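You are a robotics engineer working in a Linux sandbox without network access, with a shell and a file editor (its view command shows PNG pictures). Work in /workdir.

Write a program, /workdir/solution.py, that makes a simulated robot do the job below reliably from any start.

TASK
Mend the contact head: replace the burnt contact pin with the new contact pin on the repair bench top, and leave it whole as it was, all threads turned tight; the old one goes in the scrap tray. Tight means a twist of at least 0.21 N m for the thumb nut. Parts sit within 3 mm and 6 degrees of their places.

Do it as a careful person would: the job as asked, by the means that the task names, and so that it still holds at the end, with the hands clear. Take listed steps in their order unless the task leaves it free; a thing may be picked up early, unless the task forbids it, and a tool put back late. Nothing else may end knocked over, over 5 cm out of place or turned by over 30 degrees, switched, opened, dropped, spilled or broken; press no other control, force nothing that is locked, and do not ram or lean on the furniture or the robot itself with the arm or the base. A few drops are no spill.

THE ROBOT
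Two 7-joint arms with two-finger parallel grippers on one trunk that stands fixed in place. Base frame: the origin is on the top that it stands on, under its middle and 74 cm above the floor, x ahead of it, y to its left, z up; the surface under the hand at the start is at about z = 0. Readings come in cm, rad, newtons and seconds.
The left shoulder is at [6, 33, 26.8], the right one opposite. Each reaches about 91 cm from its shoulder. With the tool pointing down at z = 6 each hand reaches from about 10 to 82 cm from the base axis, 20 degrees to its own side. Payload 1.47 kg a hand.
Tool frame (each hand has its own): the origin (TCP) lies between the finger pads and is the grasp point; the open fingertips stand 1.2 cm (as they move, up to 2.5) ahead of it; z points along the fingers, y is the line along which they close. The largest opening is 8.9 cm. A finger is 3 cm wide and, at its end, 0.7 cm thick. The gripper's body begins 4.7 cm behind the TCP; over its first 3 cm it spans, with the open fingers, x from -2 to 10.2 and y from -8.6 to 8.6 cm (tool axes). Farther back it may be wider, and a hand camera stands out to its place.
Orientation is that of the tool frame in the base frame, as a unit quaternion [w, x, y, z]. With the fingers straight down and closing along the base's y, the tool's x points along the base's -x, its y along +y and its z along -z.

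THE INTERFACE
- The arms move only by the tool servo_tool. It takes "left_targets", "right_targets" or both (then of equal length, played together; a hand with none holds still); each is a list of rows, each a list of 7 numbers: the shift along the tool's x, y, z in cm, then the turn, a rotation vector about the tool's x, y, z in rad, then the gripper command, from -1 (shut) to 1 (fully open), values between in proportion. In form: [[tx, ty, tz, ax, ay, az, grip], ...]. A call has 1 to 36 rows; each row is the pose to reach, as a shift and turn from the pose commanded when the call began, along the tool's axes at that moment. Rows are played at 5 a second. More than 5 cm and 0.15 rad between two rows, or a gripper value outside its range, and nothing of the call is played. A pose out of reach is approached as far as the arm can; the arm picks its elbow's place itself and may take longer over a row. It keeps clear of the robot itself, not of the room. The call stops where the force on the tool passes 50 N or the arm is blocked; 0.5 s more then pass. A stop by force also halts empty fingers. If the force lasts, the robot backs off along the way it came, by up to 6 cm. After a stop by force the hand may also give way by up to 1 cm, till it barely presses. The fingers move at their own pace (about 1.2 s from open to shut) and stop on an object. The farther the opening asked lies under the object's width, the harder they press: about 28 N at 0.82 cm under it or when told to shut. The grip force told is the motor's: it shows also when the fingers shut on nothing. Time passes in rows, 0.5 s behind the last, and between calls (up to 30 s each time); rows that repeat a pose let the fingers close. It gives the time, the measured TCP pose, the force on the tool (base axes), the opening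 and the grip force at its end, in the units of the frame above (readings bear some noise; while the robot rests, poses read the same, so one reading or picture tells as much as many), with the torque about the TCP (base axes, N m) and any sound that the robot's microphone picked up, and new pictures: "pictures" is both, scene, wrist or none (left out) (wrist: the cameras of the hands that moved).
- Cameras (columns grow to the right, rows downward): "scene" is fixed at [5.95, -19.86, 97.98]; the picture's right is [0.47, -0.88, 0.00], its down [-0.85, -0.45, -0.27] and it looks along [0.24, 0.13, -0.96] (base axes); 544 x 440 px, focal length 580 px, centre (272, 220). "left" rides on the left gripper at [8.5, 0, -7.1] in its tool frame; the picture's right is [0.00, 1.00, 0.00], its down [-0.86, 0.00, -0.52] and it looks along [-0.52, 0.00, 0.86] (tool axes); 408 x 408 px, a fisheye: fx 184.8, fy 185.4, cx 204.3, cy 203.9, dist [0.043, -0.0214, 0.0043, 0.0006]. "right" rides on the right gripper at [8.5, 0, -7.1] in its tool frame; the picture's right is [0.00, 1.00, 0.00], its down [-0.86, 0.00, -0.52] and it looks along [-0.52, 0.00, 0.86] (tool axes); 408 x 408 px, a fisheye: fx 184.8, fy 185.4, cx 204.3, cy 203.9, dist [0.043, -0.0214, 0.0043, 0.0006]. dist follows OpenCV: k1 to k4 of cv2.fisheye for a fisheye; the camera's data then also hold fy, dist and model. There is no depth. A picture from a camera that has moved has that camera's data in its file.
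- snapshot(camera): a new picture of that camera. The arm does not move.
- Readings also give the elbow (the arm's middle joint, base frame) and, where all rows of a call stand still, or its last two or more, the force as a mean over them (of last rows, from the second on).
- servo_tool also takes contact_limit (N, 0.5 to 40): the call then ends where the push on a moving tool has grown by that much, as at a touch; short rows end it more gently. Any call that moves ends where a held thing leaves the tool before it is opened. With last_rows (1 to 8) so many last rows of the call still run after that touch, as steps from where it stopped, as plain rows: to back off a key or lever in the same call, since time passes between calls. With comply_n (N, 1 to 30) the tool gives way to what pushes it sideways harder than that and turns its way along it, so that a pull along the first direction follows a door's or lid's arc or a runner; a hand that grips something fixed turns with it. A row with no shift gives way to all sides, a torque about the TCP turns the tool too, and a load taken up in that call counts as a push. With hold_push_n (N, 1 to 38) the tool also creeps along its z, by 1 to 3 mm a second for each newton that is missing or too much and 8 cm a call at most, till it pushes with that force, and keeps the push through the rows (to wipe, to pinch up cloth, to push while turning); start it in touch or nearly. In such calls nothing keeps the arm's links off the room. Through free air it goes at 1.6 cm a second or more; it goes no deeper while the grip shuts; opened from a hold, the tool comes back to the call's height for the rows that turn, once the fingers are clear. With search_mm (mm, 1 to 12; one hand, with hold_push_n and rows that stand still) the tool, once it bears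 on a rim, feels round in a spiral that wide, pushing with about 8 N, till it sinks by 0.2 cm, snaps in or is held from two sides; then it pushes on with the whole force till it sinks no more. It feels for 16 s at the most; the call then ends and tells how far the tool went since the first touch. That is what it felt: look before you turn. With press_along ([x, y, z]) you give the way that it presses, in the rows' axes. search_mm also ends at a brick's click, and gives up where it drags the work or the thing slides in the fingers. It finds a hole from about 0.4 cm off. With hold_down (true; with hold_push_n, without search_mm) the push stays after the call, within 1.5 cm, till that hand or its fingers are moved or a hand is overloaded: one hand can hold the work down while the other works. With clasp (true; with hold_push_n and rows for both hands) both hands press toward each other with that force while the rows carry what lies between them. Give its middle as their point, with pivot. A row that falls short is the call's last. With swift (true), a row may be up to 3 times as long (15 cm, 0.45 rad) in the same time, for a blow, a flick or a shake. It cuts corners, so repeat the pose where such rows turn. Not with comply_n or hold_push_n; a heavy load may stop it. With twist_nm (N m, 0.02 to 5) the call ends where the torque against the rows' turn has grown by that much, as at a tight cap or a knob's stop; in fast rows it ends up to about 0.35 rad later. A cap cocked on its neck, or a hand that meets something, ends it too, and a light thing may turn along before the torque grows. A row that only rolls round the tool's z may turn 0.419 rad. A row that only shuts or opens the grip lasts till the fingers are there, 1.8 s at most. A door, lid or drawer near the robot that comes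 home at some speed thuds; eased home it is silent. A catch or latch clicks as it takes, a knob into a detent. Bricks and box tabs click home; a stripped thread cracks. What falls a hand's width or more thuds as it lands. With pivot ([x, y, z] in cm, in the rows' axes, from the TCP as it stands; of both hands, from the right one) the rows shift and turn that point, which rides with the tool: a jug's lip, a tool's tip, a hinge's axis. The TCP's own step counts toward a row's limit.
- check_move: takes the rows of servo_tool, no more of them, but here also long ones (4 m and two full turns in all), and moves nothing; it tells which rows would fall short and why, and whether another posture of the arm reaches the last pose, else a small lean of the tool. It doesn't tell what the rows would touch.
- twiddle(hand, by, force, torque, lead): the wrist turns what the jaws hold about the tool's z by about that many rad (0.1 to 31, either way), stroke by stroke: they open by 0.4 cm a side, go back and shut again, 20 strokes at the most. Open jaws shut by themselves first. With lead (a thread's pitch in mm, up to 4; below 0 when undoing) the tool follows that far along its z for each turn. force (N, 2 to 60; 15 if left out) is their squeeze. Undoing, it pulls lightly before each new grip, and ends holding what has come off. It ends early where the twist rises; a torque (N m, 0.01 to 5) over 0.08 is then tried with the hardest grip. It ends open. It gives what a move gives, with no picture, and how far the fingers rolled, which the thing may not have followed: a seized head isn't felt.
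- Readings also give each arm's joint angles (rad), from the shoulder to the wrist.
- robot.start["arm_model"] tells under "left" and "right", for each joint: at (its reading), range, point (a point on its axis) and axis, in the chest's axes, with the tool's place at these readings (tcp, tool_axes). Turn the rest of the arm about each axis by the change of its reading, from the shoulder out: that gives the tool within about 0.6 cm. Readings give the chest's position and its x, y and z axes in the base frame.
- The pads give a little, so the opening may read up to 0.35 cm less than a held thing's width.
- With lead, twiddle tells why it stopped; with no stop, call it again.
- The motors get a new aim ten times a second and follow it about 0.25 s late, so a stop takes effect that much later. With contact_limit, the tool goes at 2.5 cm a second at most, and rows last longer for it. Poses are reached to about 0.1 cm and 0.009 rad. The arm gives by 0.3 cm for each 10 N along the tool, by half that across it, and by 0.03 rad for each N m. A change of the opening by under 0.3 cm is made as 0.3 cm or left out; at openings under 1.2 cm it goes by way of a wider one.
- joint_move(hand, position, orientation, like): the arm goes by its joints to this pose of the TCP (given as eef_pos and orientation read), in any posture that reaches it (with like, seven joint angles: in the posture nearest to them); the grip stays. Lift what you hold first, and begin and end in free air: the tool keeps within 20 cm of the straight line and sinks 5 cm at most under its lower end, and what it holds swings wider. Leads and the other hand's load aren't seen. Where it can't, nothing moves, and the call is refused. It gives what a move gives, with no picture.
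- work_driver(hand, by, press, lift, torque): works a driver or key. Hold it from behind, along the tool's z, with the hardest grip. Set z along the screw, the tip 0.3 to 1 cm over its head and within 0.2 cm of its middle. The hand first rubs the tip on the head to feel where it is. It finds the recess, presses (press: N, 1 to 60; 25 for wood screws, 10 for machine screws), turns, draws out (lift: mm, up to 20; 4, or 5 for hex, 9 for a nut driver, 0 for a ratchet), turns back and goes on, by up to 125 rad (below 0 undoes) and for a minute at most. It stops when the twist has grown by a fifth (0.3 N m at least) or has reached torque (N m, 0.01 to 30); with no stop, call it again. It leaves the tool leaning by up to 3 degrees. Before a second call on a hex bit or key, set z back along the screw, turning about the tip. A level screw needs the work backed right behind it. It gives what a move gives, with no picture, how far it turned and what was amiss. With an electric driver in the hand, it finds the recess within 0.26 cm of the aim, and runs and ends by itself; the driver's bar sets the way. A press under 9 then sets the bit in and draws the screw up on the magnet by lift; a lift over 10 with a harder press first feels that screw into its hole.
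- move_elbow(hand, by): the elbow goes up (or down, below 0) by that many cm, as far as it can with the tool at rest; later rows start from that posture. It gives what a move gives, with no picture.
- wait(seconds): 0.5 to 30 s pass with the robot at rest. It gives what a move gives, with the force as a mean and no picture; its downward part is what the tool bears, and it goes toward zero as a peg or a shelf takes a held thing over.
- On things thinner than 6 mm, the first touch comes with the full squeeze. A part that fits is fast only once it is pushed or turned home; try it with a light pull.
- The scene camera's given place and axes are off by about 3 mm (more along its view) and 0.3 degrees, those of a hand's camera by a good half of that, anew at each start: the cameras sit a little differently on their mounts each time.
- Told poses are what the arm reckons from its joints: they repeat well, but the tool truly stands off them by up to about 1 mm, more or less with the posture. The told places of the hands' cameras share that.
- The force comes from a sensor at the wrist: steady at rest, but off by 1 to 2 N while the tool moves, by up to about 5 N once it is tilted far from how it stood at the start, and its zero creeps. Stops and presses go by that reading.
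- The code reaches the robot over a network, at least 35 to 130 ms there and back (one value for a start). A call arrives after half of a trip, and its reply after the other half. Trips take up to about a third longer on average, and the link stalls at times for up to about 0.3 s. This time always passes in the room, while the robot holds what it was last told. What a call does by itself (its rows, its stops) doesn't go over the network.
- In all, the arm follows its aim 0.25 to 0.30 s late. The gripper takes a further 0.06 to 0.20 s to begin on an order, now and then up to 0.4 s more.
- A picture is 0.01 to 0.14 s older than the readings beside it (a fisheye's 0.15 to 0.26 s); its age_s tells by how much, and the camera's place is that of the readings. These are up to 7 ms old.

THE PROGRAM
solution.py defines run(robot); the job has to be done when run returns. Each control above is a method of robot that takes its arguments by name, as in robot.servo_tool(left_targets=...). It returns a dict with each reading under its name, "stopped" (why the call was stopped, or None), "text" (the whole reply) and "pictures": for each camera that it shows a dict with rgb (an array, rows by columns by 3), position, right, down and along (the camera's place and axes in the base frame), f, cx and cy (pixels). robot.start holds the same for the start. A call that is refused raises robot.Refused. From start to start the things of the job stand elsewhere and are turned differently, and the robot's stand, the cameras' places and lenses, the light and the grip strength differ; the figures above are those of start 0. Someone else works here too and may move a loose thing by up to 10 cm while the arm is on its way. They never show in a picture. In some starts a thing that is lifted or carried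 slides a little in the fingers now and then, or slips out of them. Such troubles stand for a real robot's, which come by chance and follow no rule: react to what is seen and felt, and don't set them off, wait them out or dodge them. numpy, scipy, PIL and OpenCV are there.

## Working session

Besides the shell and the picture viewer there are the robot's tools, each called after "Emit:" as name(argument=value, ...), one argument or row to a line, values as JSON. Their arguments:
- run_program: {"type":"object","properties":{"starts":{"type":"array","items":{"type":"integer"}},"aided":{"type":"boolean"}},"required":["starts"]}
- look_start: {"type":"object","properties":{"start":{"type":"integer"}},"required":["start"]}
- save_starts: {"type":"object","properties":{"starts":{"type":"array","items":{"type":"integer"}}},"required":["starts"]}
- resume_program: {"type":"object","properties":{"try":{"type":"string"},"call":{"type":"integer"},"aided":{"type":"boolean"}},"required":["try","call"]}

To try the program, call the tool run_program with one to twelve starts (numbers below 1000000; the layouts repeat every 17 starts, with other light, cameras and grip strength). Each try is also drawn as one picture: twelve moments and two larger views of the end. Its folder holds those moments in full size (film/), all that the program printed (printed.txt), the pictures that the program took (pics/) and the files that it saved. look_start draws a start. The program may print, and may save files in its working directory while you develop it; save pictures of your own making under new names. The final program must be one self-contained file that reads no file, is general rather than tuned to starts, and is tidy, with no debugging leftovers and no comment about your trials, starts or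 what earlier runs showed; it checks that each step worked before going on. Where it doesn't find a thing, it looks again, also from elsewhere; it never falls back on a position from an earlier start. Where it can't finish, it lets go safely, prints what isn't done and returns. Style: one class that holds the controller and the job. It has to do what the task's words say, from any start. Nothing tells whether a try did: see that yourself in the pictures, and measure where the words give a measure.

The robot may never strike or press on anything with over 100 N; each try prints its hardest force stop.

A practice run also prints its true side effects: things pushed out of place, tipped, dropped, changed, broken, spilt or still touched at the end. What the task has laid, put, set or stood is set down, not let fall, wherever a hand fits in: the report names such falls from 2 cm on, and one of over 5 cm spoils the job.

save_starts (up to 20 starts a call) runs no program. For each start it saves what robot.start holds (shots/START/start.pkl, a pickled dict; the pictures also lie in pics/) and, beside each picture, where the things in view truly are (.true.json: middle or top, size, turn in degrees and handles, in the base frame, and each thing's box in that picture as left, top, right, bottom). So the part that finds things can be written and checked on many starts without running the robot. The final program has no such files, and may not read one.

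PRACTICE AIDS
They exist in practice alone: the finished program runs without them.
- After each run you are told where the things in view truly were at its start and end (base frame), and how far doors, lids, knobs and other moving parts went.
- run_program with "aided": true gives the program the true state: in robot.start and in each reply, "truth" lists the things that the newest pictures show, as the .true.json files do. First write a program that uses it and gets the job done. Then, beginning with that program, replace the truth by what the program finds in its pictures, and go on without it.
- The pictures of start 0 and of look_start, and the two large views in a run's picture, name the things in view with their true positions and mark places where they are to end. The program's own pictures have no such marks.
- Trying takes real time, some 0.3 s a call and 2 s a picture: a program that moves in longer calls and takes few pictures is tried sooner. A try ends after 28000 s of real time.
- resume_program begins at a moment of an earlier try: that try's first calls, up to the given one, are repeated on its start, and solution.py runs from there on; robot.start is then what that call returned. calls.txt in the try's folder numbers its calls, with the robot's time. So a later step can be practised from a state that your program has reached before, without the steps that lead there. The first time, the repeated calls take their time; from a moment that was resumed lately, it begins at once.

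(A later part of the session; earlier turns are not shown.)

```bash
cd /workdir && cat src/c_search.py src/d_motion.py
```

```text
    # ------------------------------------------------------------------ searching

    @staticmethod
    def grid(centre, radius):
        steps = np.arange(-round(radius / CELL), round(radius / CELL) + 1) * CELL
        return np.stack(np.meshgrid(steps, steps), -1) + centre

    def evidence(self, views, material, points):
        """For a table of points: how much each looks like the material, and in how many views it is seen."""
        looks, seen = np.zeros((2, *points.shape[:2]), np.float32)
        for view in views:
            pixels = self.project(view, points)
            shown = self.sample(view.mask, pixels) > 0
            looks += shown * self.sample(view.classes[material], pixels)
            seen += shown
        return looks / np.maximum(seen, 1), seen

    def blanked(self, view, outlines):
        """The view without the things that the sets of points outline."""
        mask = view.mask.copy()
        for points in outlines:
            hull = cv2.convexHull(self.project(view, points).round().astype(np.int32))
            cv2.polylines(cv2.fillConvexPoly(mask, hull, 0), [hull], True, 0, 3)
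        return SimpleNamespace(**{**vars(view), "mask": mask})

    def search(self, views, patches, centre, radius, z=0.0, count=3):
        """The likeliest places and turns of a thing, best first, as (score, pose)."""
        span = max(np.hypot(p.half[0] + abs(p.x), p.half[1]) + p.band[1] for p in patches)
        grid, local = self.grid(centre, radius + span), self.grid((0.0, 0.0), span)
        layers = [self.evidence(views, area.material, np.insert(grid, 2, z + area.z, 2))[0] for area in patches]
        turns = [0.0]
        if any(any(area.half) or area.x for area in patches):
            turns = np.arange(0, 2 * np.pi if any(area.x for area in patches) else np.pi, np.pi / 36)
        scores = np.zeros((len(turns), *grid.shape[:2]), np.float32)
        for score, yaw in zip(scores, turns):
            turned = local @ frame(yaw=yaw)[:2, :2]
            for area, layer in zip(patches, layers):
                distance = np.linalg.norm(np.maximum(np.abs(turned - (area.x, 0)) - area.half, 0), axis=2)
                kernel = ((distance >= area.band[0]) & (distance <= area.band[1])).astype(np.float32)
                score += area.weight * cv2.filter2D(layer, -1, kernel / kernel.sum())
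        best = np.where(np.linalg.norm(grid - centre, axis=2) <= radius, scores.max(0), -1)
        if self.tray:
            best[self.on_map(self.bench_map.tall, grid) < -1.5] = -1
        found = []
        for _ in range(count):
            row, column = np.unravel_index(best.argmax(), best.shape)
            found.append((best[row, column], frame(*grid[row, column], z, yaw=turns[scores[:, row, column].argmax()])))
            best[np.linalg.norm(grid - grid[row, column], axis=2) < max(2.0, span / 2)] = -1
        return found

    def without_others(self, views, thing, head_top=False):
        """The views without the parts that look like the thing, and if asked without the top of the head."""
        kinds = {"nut": ("nut", "burnt"), "new pin": ("pin",), "burnt pin": ("nut", "pin")}.get(thing.name, ())
        outlines = [placed(other.pose, OUTLINES[other.name]) for other in self.things
                    if other is not thing and any(kind in other.name for kind in kinds)]
        if head_top:
            outlines.append(placed(self.head.pose, SHAPES["head"][2].points[::3]).repeat(2, 0))
            outlines[-1][::2, 2] = DISC_Z
        return [self.blanked(view, outlines) for view in views]

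    def slack(self, name):
        """How far a thing at rest may be off a rough pose; its height is known once the camera is measured."""
        return 1, 1, 0 if name == "tray" else 0.04 if self.mount.any() else 0.3, 0, 0, 0.1

    def find(self, views, thing, centre, radius):
        """The pose of a thing that stands upright on the bench within the radius, or None."""
        views = self.without_others(views, thing, head_top=thing.name in PARTS)
        best, best_merit = None, 0.0
        for score, guess in self.search(views, PATCHES[thing.name], np.asarray(centre), radius):
            if score > 0.5:
                pose, support = self.fit(views, thing.name, guess, self.slack(thing.name))
                if support > {"tray": 0.3, "new pin": 0.35}.get(thing.name, 0.55) and score + support > best_merit:
                    best, best_merit = pose, score + support
        return best

    def relief(self, part):
        """A map, in steps of 1 mm from the bench map's corner, of how high the things stand that can bear a part."""
        solids = [placed(thing.pose, body.points) for thing in self.things for body in BODIES[thing.name]
                  if thing is not part and (thing.seated or not is_round(thing.name))]
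        heights = np.zeros((1400, 1400), np.float32)
        for points in sorted(solids, key=lambda points: points[:, 2].max()):
            cells = ((points[:, :2] - self.bench_map.corner) * 10).round().astype(np.int32)
            cv2.fillConvexPoly(heights, cv2.convexHull(cells), points[:, 2].max())
        return heights

    def likeness(self, views, name, poses):
        """For each of a stack of poses: how much the pictures look like the part inside its outline and not round it."""
        rims = [(body.middle, body.points[::4], body.faces_a[::4]) for body in BODIES[name]]
        inside = np.vstack([points - 0.25 * sides + 0.5 * (middle - points) * UP for middle, points, sides in rims])
        around = np.vstack([points + 0.55 * sides + 0.5 * (middle - points) * UP for middle, points, sides in rims])
        around = around[self.distance(name, np.eye(4), around) > 0.35]
        points = np.vstack([inside, around]) @ poses[:, :3, :3].transpose(0, 2, 1) + poses[:, None, :3, 3]
        looks = self.evidence(views, PARTS[name].material, points)[0]
        return looks[:, :len(inside)].mean(1) - looks[:, len(inside):].mean(1)

    def settle(self, views, name, relief, guess, tilt, play):
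        """Let a part rest near a guess in many ways, narrowing them down to the one that suits the pictures best.

        It is tilted by about tilt, give or take the play. Returns the pose, and the same turned end for end.
        """
        middle = np.array([0, 0, OUTLINES[name][:, 2].max() / 2])

        def at_rest(trials):
            poses = np.tile(np.eye(4), (len(trials), 1, 1))
            turns = poses[:, :3, :3] = Rotation.from_euler("ZYX", trials[:, 2:]).as_matrix()
            poses[:, :2, 3] = trials[:, :2] - (turns @ middle)[:, :2]
            points = OUTLINES[name] @ turns.transpose(0, 2, 1) + poses[:, None, :3, 3]
            poses[:, 2, 3] = (self.sample(relief, (points[..., :2] - self.bench_map.corner) * 10) - points[..., 2]).max(1)
            return poses

        bar = "bar" in name
        spread = np.array([1.0, 1.0, 0.12 if bar else 3.0, play, play * 0.6 * bar])
        random = np.random.default_rng(0)
        trials = [*guess[:2, 3], yaw_of(guess), tilt, 0] + spread * random.normal(size=(300, 5))
        for shrink in np.geomspace(0.4, 0.04, 7):
            best = trials[np.argsort(-self.likeness(views, name, at_rest(trials)))[:10]]
            trials = np.vstack([best, best.repeat(9, 0) + shrink * np.minimum(spread, 1) * random.normal(size=(90, 5))])
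        return at_rest(best[:1] + [[0, 0, turn, 0, 0] for turn in ((0,) if bar or not np.sin(tilt) > 0.1 else (0, np.pi))])

    def locate(self, views, part, centre, radius):
        """The pose of a part that may lie any way up on the bench or on other things, or None."""
        name, kind = part.name, PARTS[part.name]
        views, relief = self.without_others(views, part), self.relief(part)
        blob = [patch(kind.material, 0.8, 1.0, (0, kind.width / 2.2)), patch(kind.material, 0.8, -1.0, (2.1, 2.8))]
        guesses = []
        for score, guess in sorted((found for z in (0.0, PLATE_Z, DISC_Z, 7.4) for found in self.search(
                views, PATCHES[name] if "bar" in name else blob, centre, radius, z)), key=lambda found: -found[0]):
            if score > 0.15 and len(guesses) < 5 and all(apart(grounded(guess), grounded(other))[0] > 1.5 for other in guesses):
                guesses.append(guess)
        ways = [(tilt, 0.0) for tilt in kind.tilts] + [(0.0, 0.25) if "bar" in name else (np.pi / 2, 0.6)]
        options = [(pose, play > 0) for guess in guesses for tilt, play in ways
                   for pose in self.settle(views, name, relief, guess, tilt, play)]
        options += [(raised(self.head.pose @ part.seat, rise), rise > 0) for rise in (0.0, 0.75, 1.8, 2.8)]
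        scores = self.likeness(views, name, np.array([pose for pose, _ in options]))
        best, best_merit = None, 0.75
        for index in np.argsort(-scores)[:10]:
            pose, loose = options[index]
            slack = (0.5, 0.5, 0.3, 0.1, 0.1, 0.15) if loose else (0.5, 0.5, 0.04, 0, 0, 0.15)
            pose, support = self.fit(views, name, pose, slack, (3, 2, 1.5, 1.5))
            merit = support + min(self.likeness(views, name, pose[None])[0], scores[index]) - 0.1 * loose
            merit -= 0.3 * (self.on_map(self.bench_map.low, pose[None, :2, 3])[0] < -0.5)
            if merit > best_merit:
                best, best_merit = pose, merit
        return best

    # ------------------------------------------------------------------ moving the arm

    def read(self, name):
        return np.array(self.reading[f"{self.hand}_{name}"], float)

    @property
    def tool(self):
        pose = np.eye(4)
        pose[:3, :3] = Rotation.from_quat(np.roll(self.read("orientation"), -1)).as_matrix()
        pose[:3, 3] = self.read("eef_pos")
        return pose

    def polar(self, pose):
        """A pose's distance and direction from the shoulder, and its heading relative to that direction."""
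        offset = pose[:2, 3] - SHOULDERS[self.hand]
        azimuth = np.arctan2(offset[1], offset[0])
        return np.linalg.norm(offset), azimuth, wrap(yaw_of(pose) - azimuth)

    def spare_reach(self, spots):
        """How far spots are within what the arm serves: off its shoulder, off the robot's pole and not behind that."""
        shoulder = SHOULDERS[self.hand]
        radius = np.linalg.norm(spots - shoulder, axis=1)
        behind_pole = np.outer(np.minimum(spots @ unit(shoulder), 0), unit(shoulder))
        return np.min([radius - 19, 64 - radius, np.linalg.norm(spots - behind_pole, axis=1) - 14], 0)

    def wrist(self):
        """The present relative heading, counted on the side to which the last joint is wound."""
        wound = self.read("joint angles")[6] * (1 if self.hand == "left" else -1)
        return wound + wrap(self.polar(self.tool)[2] - wound)

    def rows(self, poses, longest=0.148):
        """The first poses as rows: as many as one call takes. Only a roll about the fingers may turn by more."""
        rows, last = [], np.zeros(3)
        for pose in poses[:36]:
            step = np.linalg.inv(self.aim) @ pose
            turn = Rotation.from_matrix(step[:3, :3]).as_rotvec()
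            turn = min(turn, turn - 2 * np.pi * unit(turn), key=lambda option: np.linalg.norm(option - last))
            too_long = np.linalg.norm(turn - last) > longest and np.linalg.norm((turn - last)[:2]) > 0.01
            if rows and (too_long or np.linalg.norm(turn) > 6):
                break
            last = turn
            rows.append([*step[:3, 3].tolist(), *turn.tolist(), float(np.clip(2 * self.gap / FULL_GAP - 1, -1, 1))])
        return rows

    def reaches(self, poses):
        rows = self.rows(poses[::-1][::len(poses) // 37 + 1][::-1], longest=np.inf)
        return "every row is in reach" in self.robot.check_move(**{f"{self.hand}_targets": rows})["text"]

    def play(self, poses, **options):
        """Go through the poses; False if a touch, a twist or the end of the arm's reach cut that short."""
        while poses:
            rows = self.rows(poses)
            self.reading = self.robot.servo_tool(**{f"{self.hand}_targets": rows}, **options)
            arrived = self.track_aim(poses[len(rows) - 1])
            part = self.held
            if part and ("left the tool" in (self.reading["stopped"] or "") or not self.grips(part)):
                part.pose, part.lost, self.held = self.tool @ part.grip, True, None
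                raise InterruptedError(f"the {part.name} slipped out of the fingers")
            if not arrived:
                return False
            poses = poses[len(rows):]
        return True

    def track_aim(self, pose):
        """Keep count of the commanded pose; the scattering readings only correct its drift. True if it was reached."""
        error = np.linalg.inv(pose) @ self.tool
        shift, turn = error[:3, 3], Rotation.from_matrix(error[:3, :3]).as_rotvec()
        arrived = not self.reading["stopped"] and np.linalg.norm(shift) < 0.8 and np.linalg.norm(turn) < 0.1
        self.aim = pose @ frame(*np.r_[shift, turn] * (0.3 if arrived else 1.0))
        return arrived

    @staticmethod
    def line(start, goal, step=3.5):
        turn = Rotation.from_matrix(start[:3, :3].T @ goal[:3, :3]).as_rotvec()
        shift = goal[:3, 3] - start[:3, 3]
        count = int(max(1, np.ceil(np.linalg.norm(shift) / step), np.ceil(np.linalg.norm(turn) / 0.13)))
        return [frame(*shift * part) @ start @ frame(0, 0, 0, *turn * part) for part in np.linspace(0, 1, count + 1)[1:]]

    def move(self, goal, step=2.5, hold=0, **options):
        return self.play(self.line(self.aim, goal, step) + [goal] * hold, **options)

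    def lift(self, by, **options):
        return self.move(raised(self.aim, by), **options)

    def rise_clear(self):
        self.lift(max(0.5, CARRY_Z - self.lowest(self.aim)))

    def roll(self, by, rise=0.0, step=0.41, **options):
        """Turn the hand about its fingers, anticlockwise from above; a first still row lets the jaws move."""
        count = int(max(1, np.ceil(abs(by) / step)))
        start = self.aim
        poses = [start @ frame(z=-rise * part, yaw=-by * part) for part in np.linspace(0, 1, count + 1)]
        return self.play(poses + poses[-1:], **options)

    def set_gap(self, gap):
        self.gap = gap
        self.play([self.aim] * 3)

    def grips(self, part):
        return abs(self.read("finger_gap") - PARTS[part.name].width) < 0.45

    def route(self, goal, height, detour, parts):
        """The poses at the parts (0 to 1) of a level way to above the goal.

        It swings round the shoulder and keeps the wrist off its end stops. The detour is a shift and a turn
        of the wrist on the way, and how early they are greatest.
        """
        shift, turn, early = detour
        start, end = (np.array([*self.polar(pose), lean_of(pose)]) for pose in (self.aim, goal))
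        start[2] = self.wrist() + wrap(start[2] - self.wrist())
        radius, azimuth, wrist, lean = (start + np.outer(parts, end - start)).T
        bump = np.sin(np.pi * (parts + early * parts * (1 - parts)))
        x, y = radius * direction(azimuth) + np.outer(shift, bump)
        limit = max(WRIST_RANGE, abs(start[2]), abs(end[2]))
        angles = np.c_[np.arctan2(y, x) + np.clip(wrist + turn * bump, -limit, limit), -lean, np.full(len(parts), np.pi)]
        poses = np.tile(frame(*SHOULDERS[self.hand], height), (len(parts), 1, 1))
        poses[:, :3, :3] = Rotation.from_euler("ZYX", angles).as_matrix()
        poses[:, :2, 3] += np.c_[x, y]
        return poses

    def way_to(self, goal):
        """The poses of the roomiest way to above the goal from which the arm can come down to it, or None."""
        below = max(pose[2, 3] - self.lowest(pose) for pose in (self.aim, goal))
        height = max(CARRY_Z + below, goal[2, 3], 0 if self.bench_map else min(self.aim[2, 3], SURVEY_Z))
        hand, parts = self.hand_points(np.eye(4)), np.linspace(0, 1, 25)

        def badness(detour):
            poses = self.route(goal, height, detour, parts)
            rooms = self.map_rooms(hand @ poses[:, :3, :3].transpose(0, 2, 1) + poses[:, None, :3, 3]).min(1)
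            rooms = np.minimum(rooms, 2.0 + self.spare_reach(poses[:, :2, 3]))
            return np.sum(np.maximum(2.0 - rooms, 0) ** 2) + 0.05 * np.linalg.norm(detour[0]) + 0.2 * abs(detour[1])

        def way(detour):
            poses = self.route(goal, height, detour, parts)
            efforts = [max(np.divide(apart(*pair), (3.5, 0.13))) + 1e-6 for pair in zip(poses, poses[1:])]
            steps = np.linspace(0, sum(efforts), int(sum(efforts)) + 2)
            poses = list(self.route(goal, height, detour, np.interp(steps, np.cumsum([0] + efforts), parts)))
            poses = self.line(self.aim, poses[0]) + poses[1:]
            return poses if self.reaches(poses + self.line(poses[-1], goal)) else None

        direct = ((0, 0), 0, 0)
        poses = way(direct) if badness(direct) < 0.3 else None
        if poses is None:
            shifts = [(0, 0)] + [size * direction(angle) for size in (4, 8, 14) for angle in np.arange(8) * np.pi / 4]
            detours = sorted(product(shifts, (0, -1.2, 1.2), (0, -0.8, 0.8)), key=badness)
            poses = next(filter(None, map(way, detours[:3] + detours[3:40:8])), None)
        return poses

    def travel(self, goal):
        """Rise, go over to the goal and come down to it, by feel wherever something might be in the way."""
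        if np.linalg.norm(goal[:2, 3] - self.aim[:2, 3]) > 1.0 or apart(goal, self.aim)[1] > 0.2:
            way = self.way_to(goal)
            tight = way and min(self.map_rooms(self.hand_points(pose)).min() for pose in way) < 0
            if not way or not self.play(way, **({"contact_limit": 7} if tight else {})):
                self.mishaps.append(goal)
                raise InterruptedError("the way is blocked")
        down = self.lowest(goal) < min(CARRY_Z - 1.0, self.lowest(self.aim) - 0.5)
        if not self.move(goal, **({"step": 0.5, "contact_limit": 5} if down else {})):
            self.mishaps.append(goal)
            raise InterruptedError("something is in the way")

    # ------------------------------------------------------------------ room on the bench

    def map_bench(self, views):
        """Distances to whatever is not plain bench, apart from the things of the job, and to the bulky part of it."""
        grid = self.grid((25.0, 0.0), 69.0)
        looks, seen = self.evidence(views, "bench", np.insert(grid, 2, 0.0, 2))
        free = looks * seen > np.clip(0.5 * seen, 0.5, 1.5)
        for thing in self.things:
            if not thing.seated:
                cells = ((placed(thing.pose, OUTLINES[thing.name])[:, :2] - grid[0, 0]) / CELL).round().astype(np.int32)
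                area = cv2.fillConvexPoly(np.zeros(free.shape, np.uint8), cv2.convexHull(cells), 1)
                free |= cv2.dilate(area, np.ones((13, 13))) > 0

        def wider_than(width):
            size = int(width / CELL) | 1
            disc = cv2.getStructuringElement(cv2.MORPH_ELLIPSE, (size, size))
            blocked = cv2.morphologyEx((~free).astype(np.uint8), cv2.MORPH_OPEN, disc)
            return CELL * (cv2.distanceTransform(1 - blocked, cv2.DIST_L2, 5) - cv2.distanceTransform(blocked, cv2.DIST_L2, 5))

        self.bench_map = SimpleNamespace(corner=grid[0, 0], low=wider_than(1.0), tall=wider_than(7.5))

    def on_map(self, layer, points):
        cells = (points[..., :2] - self.bench_map.corner) / CELL
        return map_coordinates(layer, (cells[..., 1], cells[..., 0]), order=1)

    @staticmethod
    def distance(name, pose, points):
        """About how far each point is from a thing; below zero inside it."""
        local = placed(np.linalg.inv(pose), points)
        return np.min([(local @ body.normals.T - body.offsets).max(1) for body in BODIES[name]], 0)

    def map_rooms(self, points):
        """How far each point is from what the bench map shows."""
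        if self.bench_map is None:
            return np.full(points.shape[:-1], np.inf)
        low, tall = (self.on_map(layer, points) for layer in (self.bench_map.low, self.bench_map.tall))
        return np.minimum(np.maximum(low, points[..., 2] - 3.5), np.maximum(tall, points[..., 2] - (SURVEY_Z - 4)))

    def rooms(self, points, ignore=()):
        """How far each point is from the nearest thing in its way."""
        rooms = self.map_rooms(points)
        for thing in self.things:
            if all(thing is not other for other in (self.held, *ignore)):
                near = np.linalg.norm(points - thing.pose[:3, 3], axis=1) < 19
                rooms[near] = np.minimum(rooms[near], self.distance(thing.name, thing.pose, points[near]))
        return rooms

    def hand_points(self, tool, loaded=True):
        """Points on the outside of the hand, its camera and its load."""
        half = min(self.gap, 5.0) / 2
        finger = [(half, FINGERTIP), (half + 0.8, FINGERTIP), (half + 1.1, 1.6), (half + 1.5, 0.8),
                  (half + 2.3, -0.6), (half + 3.2, -2.0), (half + 4.3, -3.3), (half + 5.5, -4.7)]
        points = [(x, side * y, z) for x in np.linspace(-PAD, PAD, 4) for side in (-1, 1) for y, z in finger]
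        points += [(x, y, -4.7) for x in np.linspace(-2.2, 10.4, 8) for y in (-2.5, 0, 2.5)]
        points += [(*radius * direction(angle), z) for angle in np.arange(8) * np.pi / 4
                   for radius, z in ((5.0, -11), (5.0, -17), (7.0, -24))]
        if self.held and loaded:
            points += list(placed(self.held.grip, OUTLINES[self.held.name]))
        return placed(tool, points)

    def lowest(self, tool):
        return self.hand_points(tool)[:, 2].min()

    def awkwardness(self, pose, ignore):
        """What speaks against a tool pose: little room, a wound-up wrist, much turning, or bad luck there before."""
        radius, _, wrist = self.polar(pose)
        strain = max(0, abs(wrist) - (WRIST_RANGE if radius > 24 else 2.0))
        points = self.hand_points(pose, loaded=False)
        rooms = np.min([self.rooms(points + rise * UP, ignore) for rise in (0.6, 3.0, 6.0)], 0)
        crowding = 0.04 * np.sum(1 / (np.maximum(rooms, 0) + 0.1) ** 2) + 10 * max(0, -rooms.min())
        mishaps = sum(5 * np.exp(-np.sum((np.array(apart(pose, other)) / (4.0, 0.6)) ** 2)) for other in self.mishaps)
        return 30 * strain + crowding + mishaps + 0.1 * abs(wrist - self.wrist())

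    def choose(self, options, what, ignore=()):
        """Of options with a tool pose and a cost, the best one that the arm can get to."""
        queue = [(option.cost, index, False) for index, option in enumerate(options)]
        heapq.heapify(queue)
        barred = []
        while queue and len(barred) < 40:
            cost, index, judged = heapq.heappop(queue)
            pose = options[index].tool
            if not judged:
                heapq.heappush(queue, (cost + self.awkwardness(pose, ignore), index, True))
            elif not any(np.all(np.less(apart(pose, other), (3.0, 0.1))) for other in barred):
                if self.way_to(pose):
                    return options[index]
                barred.append(pose)
        raise RuntimeError(f"the arm cannot get to {what}")
```

```bash
cd /workdir && cat src/e_find.py src/f_handle.py
```

```text
    # ------------------------------------------------------------------ finding things

    def look(self):
        self.reading = self.robot.wait(seconds=0.5)
        picture = self.robot.snapshot(camera=self.hand)["pictures"][self.hand]
        return self.make_view(picture, self.tool, self.read("finger_gap"))

    def look_round(self, xy, z, wrists=(-2.35, -0.8, 0.8, 2.35)):
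        """Pictures of a place with the hand turned several ways, over it or as near as there is room."""
        inward = unit(np.array([26.0, 0.6 * SHOULDERS[self.hand][1]]) - xy)
        views = []
        for wrist in wrists if self.wrist() < 0 else wrists[::-1]:
            for shift in (0.0, 7.0, 14.0):
                radius, azimuth, _ = self.polar(frame(*(xy + shift * inward)))
                pose = hand_pose(SHOULDERS[self.hand] + np.clip(radius, 22, 55) * direction(azimuth), z, azimuth + wrist)
                if self.rooms(self.hand_points(pose)).min() > 1.0 and self.way_to(pose):
                    self.travel(pose)
                    views.append(self.look())
                    break
        return views

    def add(self, name, seat=None, seated=False):
        thing = SimpleNamespace(name=name, pose=np.eye(4), seat=seat, seated=seated, turns=0.0, lost=False, grip=None, square=False)
        self.things.append(thing)
        return thing

    def note(self, thing, pose):
        """Record a new pose of a thing, keeping the sense of one whose two ends look alike."""
        if not is_round(thing.name) and abs(wrap(yaw_of(pose) - yaw_of(thing.pose))) > np.pi / 2:
            pose = pose @ frame(yaw=np.pi)
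        thing.pose = pose
        for part in self.things:
            if part.seated:
                part.pose = raised(self.head.pose @ part.seat, np.clip(part.turns, 0, THREAD_TURNS) * PITCH)

    def sight(self, thing, views):
        """Bring a thing's pose up to date; False if the views do not show it."""
        if thing.seated:
            thing = self.head
        standing = thing.pose[2, 2] > 0.999 and abs(thing.pose[2, 3]) < 0.3
        pose, support = self.fit(views, thing.name, grounded(thing.pose) if standing else thing.pose, self.slack(thing.name))
        if support < (0.7 if standing else 0.4):
            pose = None
        if standing and (pose is None or "bar" in thing.name):
            found = self.find(views, thing, thing.pose[:2, 3], 14.0)
            pose = pose if found is None else found
        if pose is not None:
            self.note(thing, pose)
        return pose is not None

    def spot(self, thing, xy, z, radius):
        """The pose of a thing within the radius of a place, from a round of pictures taken there; or None."""
        views = self.look_round(xy, z)
        if not views:
            return None
        if thing.name not in PARTS:
            return self.find(views, thing, xy, radius)
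        for other in self.things:
            if other is not thing and not other.seated and np.linalg.norm(other.pose[:2, 3] - xy) < 18:
                self.sight(other, views)
        return self.locate(views, thing, xy, radius)

    def seek(self, thing):
        """Look for a thing from near where it was, and then from high above and farther off."""
        if thing.seated:
            thing = self.head
        origin = thing.pose[:2, 3]
        for offset, z, radius in (((0, 0), 17.0, 18.0), ((0, 0), SURVEY_Z, 40.0), ((0, -18), SURVEY_Z, 40.0),
                                  ((0, 18), SURVEY_Z, 40.0), ((-14, 0), 17.0, 25.0), ((14, 0), 17.0, 25.0)):
            pose = self.spot(thing, origin + offset, z, radius)
            if pose is not None and (z == SURVEY_Z or np.linalg.norm(pose[:2, 3] - origin - offset) > 8):
                pose = self.spot(thing, pose[:2, 3], 17.0, 10.0)
            if pose is not None:
                if thing.name in PARTS and thing.name != "nut":
                    thing.seated = apart(pose, self.head.pose @ thing.seat)[0] < 0.4 and pose[2, 2] > 0.99
                self.note(thing, pose)
                thing.lost = False
                return
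        raise RuntimeError(f"the {thing.name} is nowhere to be seen")

    def confirm(self, thing):
        """Look at a thing; True if it is still about where it was thought to be."""
        marks = [(0, 0, 0), (0, 0, 3)] if is_round(thing.name) else [(-STUD_X, 0, 0), (STUD_X, 0, 0)]
        before = placed(thing.pose, marks)
        if not self.sight(thing, [self.look()]):
            self.seek(thing)
        return np.linalg.norm(placed(thing.pose, marks) - before, axis=1).max() < 0.8

    def approach(self, thing, plan):
        """Take the hand through the poses of plan(), which depend on where the thing is, and see it from each."""
        def unmoved_from(pose):
            self.travel(pose)
            return self.confirm(thing)

        for _ in range(5):
            choice, poses = plan()
            if all(unmoved_from(pose) for pose in poses):
                return choice
        raise InterruptedError(f"the {thing.name} does not stay in one place")

    def draw_back(self, hand, z):
        """Raise a hand and draw it in toward its shoulder."""
        self.hand = hand
        self.aim = self.tool
        radius, azimuth, _ = self.polar(self.tool)
        self.lift(max(0.0, SURVEY_Z - self.tool[2, 3]))
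        xy = SHOULDERS[hand] + min(radius, 25.0) * direction(azimuth)
        self.move(hand_pose(xy, z, azimuth + np.clip(self.wrist(), -2.4, 2.4)), step=3.5)

    def survey(self):
        """Find everything, choose the arm, measure its camera's mount and map the bench."""
        scene = self.make_view(self.reading["pictures"]["scene"])
        self.head = head = self.add("head")
        middle = (28.0, 0.0)
        pose = self.find([scene], head, middle, 40.0)
        for hand in SHOULDERS:
            if pose is None:
                self.draw_back(hand, 45.0)
                pose = self.find([self.look()], head, middle, 45.0)
        if pose is None:
            raise RuntimeError("the contact head is nowhere to be seen")
        head.pose = pose
        worker, idler = sorted(SHOULDERS, key=lambda hand: np.linalg.norm(SHOULDERS[hand] - pose[:2, 3]))
        self.draw_back(idler, 58.0)
        self.draw_back(worker, SURVEY_Z)

        views = self.look_round(pose[:2, 3], SURVEY_Z, (-2.2, 0.0, 2.2))
        if not views or not self.sight(head, views):
            self.seek(head)
        tray, new_pin = self.add("tray"), self.add("new pin", frame(0, 0, 3.2))
        for thing in (tray, new_pin):
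            pose = self.find(views, thing, head.pose[:2, 3], 45.0)
            thing.pose, thing.lost = (head.pose, True) if pose is None else (pose, False)
        self.map_bench(views + [scene])
        near = self.measure_head()
        for thing in (tray, new_pin):
            if thing.lost:
                self.seek(thing)
        self.map_bench(views + near + [scene])
        self.tray = tray

        gold = self.pin_colours(near)
        if np.sort(gold)[1] - gold.min() < 0.25:
            raise RuntimeError("no pin of the head looks burnt")
        new_pin.seat = frame(SOCKET_X[gold.argmin()], 0, 3.2)
        for x in np.delete(SOCKET_X, gold.argmin()):
            self.add("sound pin", frame(x, 0, 3.2), seated=True)
        return new_pin

    def measure_head(self):
        """Fix the head's pose and the camera's mount together, from close pictures on all sides."""
        for _ in range(3):
            views = self.look_round(self.head.pose[:2, 3], 15.0)
            if len(views) > 1 and self.sight(self.head, views[-1:]):
                pose, support = self.fit(views, "head", grounded(self.head.pose), (1, 1, 0, 0, 0, 0.1), (5, 3, 2, 1.5, 1.5),
                                         (0.2, 0.2, 0.2, 0.003, 0.003, 0.003))
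                if support > 0.75:
                    self.note(self.head, pose)
                    return views
                self.mount = np.zeros(6)
            self.seek(self.head)
        raise RuntimeError("the contact head cannot be measured")

    def pin_colours(self, views):
        """How golden the tip of the pin in each socket looks."""
        tips = placed(self.head.pose, [[(x, 0, z) for z in (8.9, 9.1, 9.2)] for x in SOCKET_X])
        return self.evidence(views, "gold", tips)[0].mean(1)

    # ------------------------------------------------------------------ taking hold of parts

    def grasp(self, part, heading, lean=0.0, aside=0.0, along=0.0):
        """One way to take a part where it lies: the tool's pose, the part's pose in the tool, and what it costs.

        The part is gripped aside of the pads' middle and, if it is a bar, along from its own; the hand leans with a bar.
        """
        kind, axis = PARTS[part.name], part.pose[:3, 2]
        tilt = np.arctan2(-axis[:2] @ direction(heading), axis[2])
        aligned = frame(*placed(part.pose, kind.level * UP), yaw=heading) @ frame(ry=-tilt) @ frame(z=-kind.level)

        def reach_below(depth, angle):
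            return depth * abs(np.cos(angle)) + kind.width / 2 * abs(np.sin(angle))

        def corner_below(angle):
            return (PAD + np.sign(angle) * aside) * abs(np.sin(angle))

        if is_round(part.name):
            inset = (reach_below(kind.depth, tilt) - 0.15 - corner_below(lean)) / np.cos(lean)
        else:
            lean, inset = tilt, kind.depth - 0.15
        point = placed(aligned, (along, 0, kind.level))
        tool = hand_pose(point[:2], point[2], heading, lean) @ frame(-aside, 0, inset - FINGERTIP)
        reversed_bar = not is_round(part.name) and np.cos(heading - yaw_of(part.pose)) < 0
        grip = np.linalg.inv(tool) @ aligned @ frame(yaw=np.pi * reversed_bar)
        square = abs(wrap(tilt - lean)) < 0.06 and not aside and abs(along) < 3
        cost = 4 * max(0, 0.55 - min(inset, PAD - abs(aside))) + 0.25 * abs(along) + 0.5 * abs(lean)
        if not is_round(part.name) and part.grip is not None:
            cost += 3 * (grip[0, 0] * part.grip[0, 0] < 0)
        if part.name != "burnt pin":
            release = release_lean(grip)
            left = wrap(tilt - lean + release)
            drop = inset * np.cos(release) + corner_below(release) - reach_below(kind.level, left)
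            cost += 4 * abs(left) + 2 * max(0, drop) + 1.5 * (not square)
        return SimpleNamespace(tool=tool, grip=grip, cost=cost, square=square, style=(lean, aside, along),
                               usable=inset > 0.2 and LEAN_RANGE[0] < lean < LEAN_RANGE[1])

    @staticmethod
    def headings(part):
        """The headings with which the jaws fit a part where it is."""
        if not is_round(part.name) or part.seated:
            return yaw_of(part.pose) + np.array([0, np.pi])
        if abs(part.pose[2, 2]) < 0.9:
            return np.arctan2(part.pose[1, 2], part.pose[0, 2]) + np.array([0, np.pi])
        return np.arange(16) * np.pi / 8

    def choose_grasp(self, part, headings):
        if part.seated:
            styles = [(0.0, 0.0, 0.0)]
        elif is_round(part.name):
            styles = product((0.0, -0.49, 0.49, 1.08), (0.0, -0.5, 0.5, -0.75, 0.75, -1.0, 1.0, -1.25, 1.25), (0.0,))
        else:
            styles = product((0.0,), (0.0,), (0.0, -2.0, 2.0, -4.0, 4.0, -6.0, 6.0, -8.0, 8.0))
        options = [self.grasp(part, heading, *style) for style in styles for heading in headings]
        return self.choose([option for option in options if option.usable], f"the {part.name}", (part,))

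    def reach_round(self, part, headings=None):
        """Put the open jaws round a part, after a look from above it and another from close by."""
        headings = headings or self.headings
        self.gap = PARTS[part.name].width + 1.5

        def plan():
            grasp = self.choose_grasp(part, headings(part))
            close = placed(part.pose, OUTLINES[part.name])[:, 2].max() + 1.2
            heights = [max(CARRY_Z, close)] + [close] * int(close < CARRY_Z - 2 and not part.seated)
            return grasp, [raised(grasp.tool, z - self.lowest(grasp.tool)) for z in heights]

        grasp = self.approach(part, plan)
        heading = min(headings(part), key=lambda angle: abs(wrap(angle - yaw_of(grasp.tool))))
        grasp = self.grasp(part, heading, *grasp.style)
        self.travel(raised(grasp.tool, max(0.6, min(self.aim[2, 3] - grasp.tool[2, 3], 20) - 0.3)))
        if not (self.move(raised(grasp.tool, 0.6), step=0.5, contact_limit=4) and self.move(grasp.tool, step=0.2, contact_limit=4)):
            if self.tool[2, 3] > grasp.tool[2, 3] + 0.3:
                self.mishaps.append(grasp.tool)
                part.lost = not part.seated
                raise InterruptedError(f"the fingers met something over the {part.name}")
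            self.lift(0.1)
        return grasp

    def clasp(self, part, grasp):
        """Shut the jaws on a part and note how it lies in them."""
        self.set_gap(max(0.0, PARTS[part.name].width - 1.0))
        if not self.grips(part):
            self.mishaps.append(grasp.tool)
            part.lost = not part.seated
            raise InterruptedError(f"the jaws missed the {part.name}")
        shift = placed(np.linalg.inv(self.tool), grasp.tool[:3, 3]) * (1, 0, 1)
        part.grip, part.square = frame(*shift) @ grasp.grip, grasp.square

    def draw_off(self, part):
        """Lift a gripped part clear of where it is, by feel while it might catch on the head."""
        start, seated = self.aim, part.seated
        self.held, part.seated = part, False
        near_head = self.distance("head", self.head.pose, placed(part.pose, OUTLINES[part.name])).min() < 2.0
        if not self.lift(max(1.5, (TOP_Z + 0.6 - self.lowest(start)) * near_head), step=0.3, contact_limit=6):
            self.move(start, step=0.3, contact_limit=6)
            self.let_go()
            self.mishaps.append(start)
            part.seated, part.lost = seated, not seated
            raise InterruptedError(f"the {part.name} is caught")

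    def take(self, part):
        if self.held:
            return
        if part.seated and part.name == "nut":
            self.unscrew(part)
        else:
            self.clasp(part, self.reach_round(part))
        self.draw_off(part)

    def take_squarely(self, part):
        """Take a part so that it can be fitted; one that lies badly is first set down better."""
        for _ in range(6):
            self.take(part)
            if part.square:
                return
            self.park(part)
        raise RuntimeError(f"the {part.name} cannot be set upright")

    # ------------------------------------------------------------------ putting parts down

    def let_go(self):
        part, self.held = self.held, None
        part.pose = self.tool @ part.grip
        self.set_gap(PARTS[part.name].width + 1.3)

    def set_down(self, part, z):
        """Lower the held part straight down till it rests on a surface at about z, and let go."""
        if self.lowest(self.aim) > z + 1.8:
            self.travel(raised(self.aim, z + 1.6 - self.lowest(self.aim)))
        self.lift(z - 0.8 - self.lowest(self.aim), step=0.15, contact_limit=2.5)
        if self.lowest(self.tool) > z + 1.0:
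            self.mishaps.append(self.tool)
            raise InterruptedError(f"something lies under the {part.name}")
        self.let_go()
        part.pose = frame(*part.pose[:2, 3], z, yaw=yaw_of(part.pose))

    def parking_place(self, part):
        """The tool pose that sets the held part down on free bench, as upright as the hand can lean."""
        spots = self.grid(self.aim[:2, 3], 42.0)[::5, ::5].reshape(-1, 2)
        spots = spots[self.spare_reach(spots) > 4]
        margin = 4.5 if part.square else 7.0
        narrows = np.maximum(0, 12 - self.on_map(self.bench_map.tall, np.linspace(self.aim[:2, 3], spots, 12))).mean(0)
        costs = (0.12 + 0.05 * narrows) * np.linalg.norm(spots - self.aim[:2, 3], axis=1)
        costs += 0.25 * np.maximum(0, 10 - self.spare_reach(spots))
        costs_with_room = costs + 2 * np.maximum(0, margin + 2 - self.rooms(np.insert(spots, 2, 0.5, 1)))
        lean = release_lean(part.grip)
        z = -self.lowest(hand_pose((0, 0), 0, 0, lean))
        options = []
        for index in np.argsort(costs_with_room)[:240:2]:
            azimuth = self.polar(frame(*spots[index]))[1]
            tools = [hand_pose(spots[index], z, azimuth + wrist, lean) for wrist in np.linspace(-2.1, 2.1, 9)]
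            outlines = np.vstack([placed(tool @ part.grip, OUTLINES[part.name]) for tool in tools])
            rooms = self.rooms(outlines * (1, 1, 0) + 0.5 * UP).reshape(len(tools), -1).min(1)
            options += [SimpleNamespace(tool=tool, cost=costs[index] + 2 * max(0, margin - room))
                        for tool, room in zip(tools, rooms) if room > 1.0]
        return self.choose(options, f"a free place for the {part.name}").tool

    def park(self, part):
        self.travel(raised(self.parking_place(part), 1.6))
        self.set_down(part, 0.0)
        self.lift(placed(part.pose, OUTLINES[part.name])[:, 2].max() + 4.0 - self.lowest(self.aim))
        if part.square:
            self.confirm(part)
        else:
            self.seek(part)

    def scrap(self, part):
        """Set the held pin down in the middle of the tray."""
        def plan():
            z = TRAY_FLOOR - self.lowest(hand_pose((0, 0), 0, 0))
            options = [SimpleNamespace(tool=hand_pose(self.tray.pose[:2, 3], z, heading), cost=0.0)
                       for heading in np.arange(16) * np.pi / 8]
            tool = self.choose(options, "the tray").tool
            return tool, [raised(tool, CARRY_Z), raised(tool, 5.0)]

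        tool = self.approach(self.tray, plan)
        self.travel(hand_pose(self.tray.pose[:2, 3], tool[2, 3] + 1.6, yaw_of(tool)))
        self.set_down(part, TRAY_FLOOR)
        self.rise_clear()
        view = self.look()
        self.sight(self.tray, [view])
        if self.likeness([view], part.name, part.pose[None])[0] < 0.35:
            self.seek(part)
        if not self.in_tray(part):
            raise InterruptedError(f"the {part.name} is not in the tray")

    def in_tray(self, part):
        middle = placed(np.linalg.inv(self.tray.pose) @ part.pose, 3.0 * UP)
        return part is not self.held and np.all(np.abs(middle) < (6.0, 4.5, 4.0))

    # ------------------------------------------------------------------ fitting parts

    def see_load(self, view):
        """Measure how the held part lies in the fingers; it may have slid down in them."""
        part = self.held
        expected = view.tool @ part.grip
        slack = (0.3, 0.05, 0.2, 0, 0.003, 0) if is_round(part.name) else (0.3, 0.1, 0.2, 0.01, 0.03, 0.02)
        fits = [self.fit([view], part.name, raised(expected, -slide), slack) for slide in (0.0, 0.35, 0.7)]
        pose, support = max(fits, key=lambda found: found[1] - 0.05 * abs(found[0][2, 3] - expected[2, 3]))
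        if is_round(part.name) and abs(pose[2, 3] - expected[2, 3]) < 0.28:
            pose, support = self.fit([view], part.name, expected, (0.3, 0.05, 0, 0, 0.003, 0))
        if support > 0.4:
            part.grip = np.linalg.inv(view.tool) @ pose
        part.pose = view.tool @ part.grip

    def line_up(self, part, z, aside):
        """Hold the part with its foot at z over its seat, going by pictures that show both; aside is in the hand's axes."""
        ends = [(0, 0, 0)] if is_round(part.name) else [(-STUD_X, 0, 0), (STUD_X, 0, 0)]
        for attempt in range(6):
            view = self.look()
            self.see_load(view)
            if not self.sight(self.head, [view]):
                raise InterruptedError("the head is not where it was")
            seat, yaw = self.head.pose @ part.seat, yaw_of(part.pose)
            if not is_round(part.name):
                yaw += wrap(2 * (yaw_of(seat) - yaw)) / 2
            goal = frame(*seat[:2, 3], z, yaw=yaw) @ frame(*aside)
            miss = placed(goal, ends) - placed(part.pose, ends)
            across = np.linalg.norm(miss[:, :2], axis=1).max()
            if across > 1.2:
                raise InterruptedError("the head is not where it was")
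            if np.abs(miss[:, 2]).max() < 0.2 and across < 0.04 + 0.01 * attempt:
                return
            self.move(goal @ np.linalg.inv(part.grip), step=0.5, contact_limit=5)

    def insert(self, part, mouth, depth, turns):
        """Lower the held part, in one of the turns(), into its seat: it can catch at the height mouth and is home at depth."""
        def plan():
            xy = placed(self.head.pose, part.seat[:3, 3])[:2]
            options = [SimpleNamespace(tool=frame(*xy, depth, yaw=yaw) @ np.linalg.inv(part.grip),
                                       cost=0 if is_round(part.name) else 5 * index) for index, yaw in enumerate(turns())]
            tool = self.choose(options, f"the place of the {part.name}").tool
            return tool, [raised(tool, CARRY_Z - depth)]

        self.travel(raised(self.approach(self.head, plan), CARRY_Z - depth))
        for aside in ((0, 0), (0, 0), (0.12, 0), (-0.12, 0), (0, 0.08), (0, -0.08), (0.24, 0), (-0.24, 0), (0.36, 0), (-0.36, 0)):
            self.line_up(part, mouth + 0.5, aside)
            for limit in (2.5, 4.0):
                self.lift(depth - 0.45 - (self.tool @ part.grip)[2, 3], step=0.15, contact_limit=limit)
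                height = (self.tool @ part.grip)[2, 3]
                if height < depth + (0.4 if is_round(part.name) else 0.25):
                    part.seated = True
                    self.let_go()
                    self.note(self.head, self.head.pose)
                    return
            self.lift(mouth + 0.7 - height, step=0.3)
        self.park(part)
        raise InterruptedError(f"the {part.name} does not go into its place")

    def refit(self, part):
        """Put a held pin or bar in its place on the head."""
        self.insert(part, DISC_Z if "pin" in part.name else TOP_Z, part.seat[2, 3],
                    lambda: yaw_of(self.head.pose) + np.array([0, np.pi]))
        self.rise_clear()
        view = self.look()
        if not (self.sight(self.head, [view]) and self.shows_seated([view], part)):
            part.seated = False
            self.seek(part)
            if not part.seated:
                raise InterruptedError(f"the {part.name} did not stay in its place")

    def shows_seated(self, views, part):
        pose, support = self.fit(views, part.name, part.pose, (0.2, 0.2, 0.1, 0, 0, 0.02), (3, 2, 1.5))
        return support > 0.3 and apart(pose, part.pose)[0] < 0.4
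```

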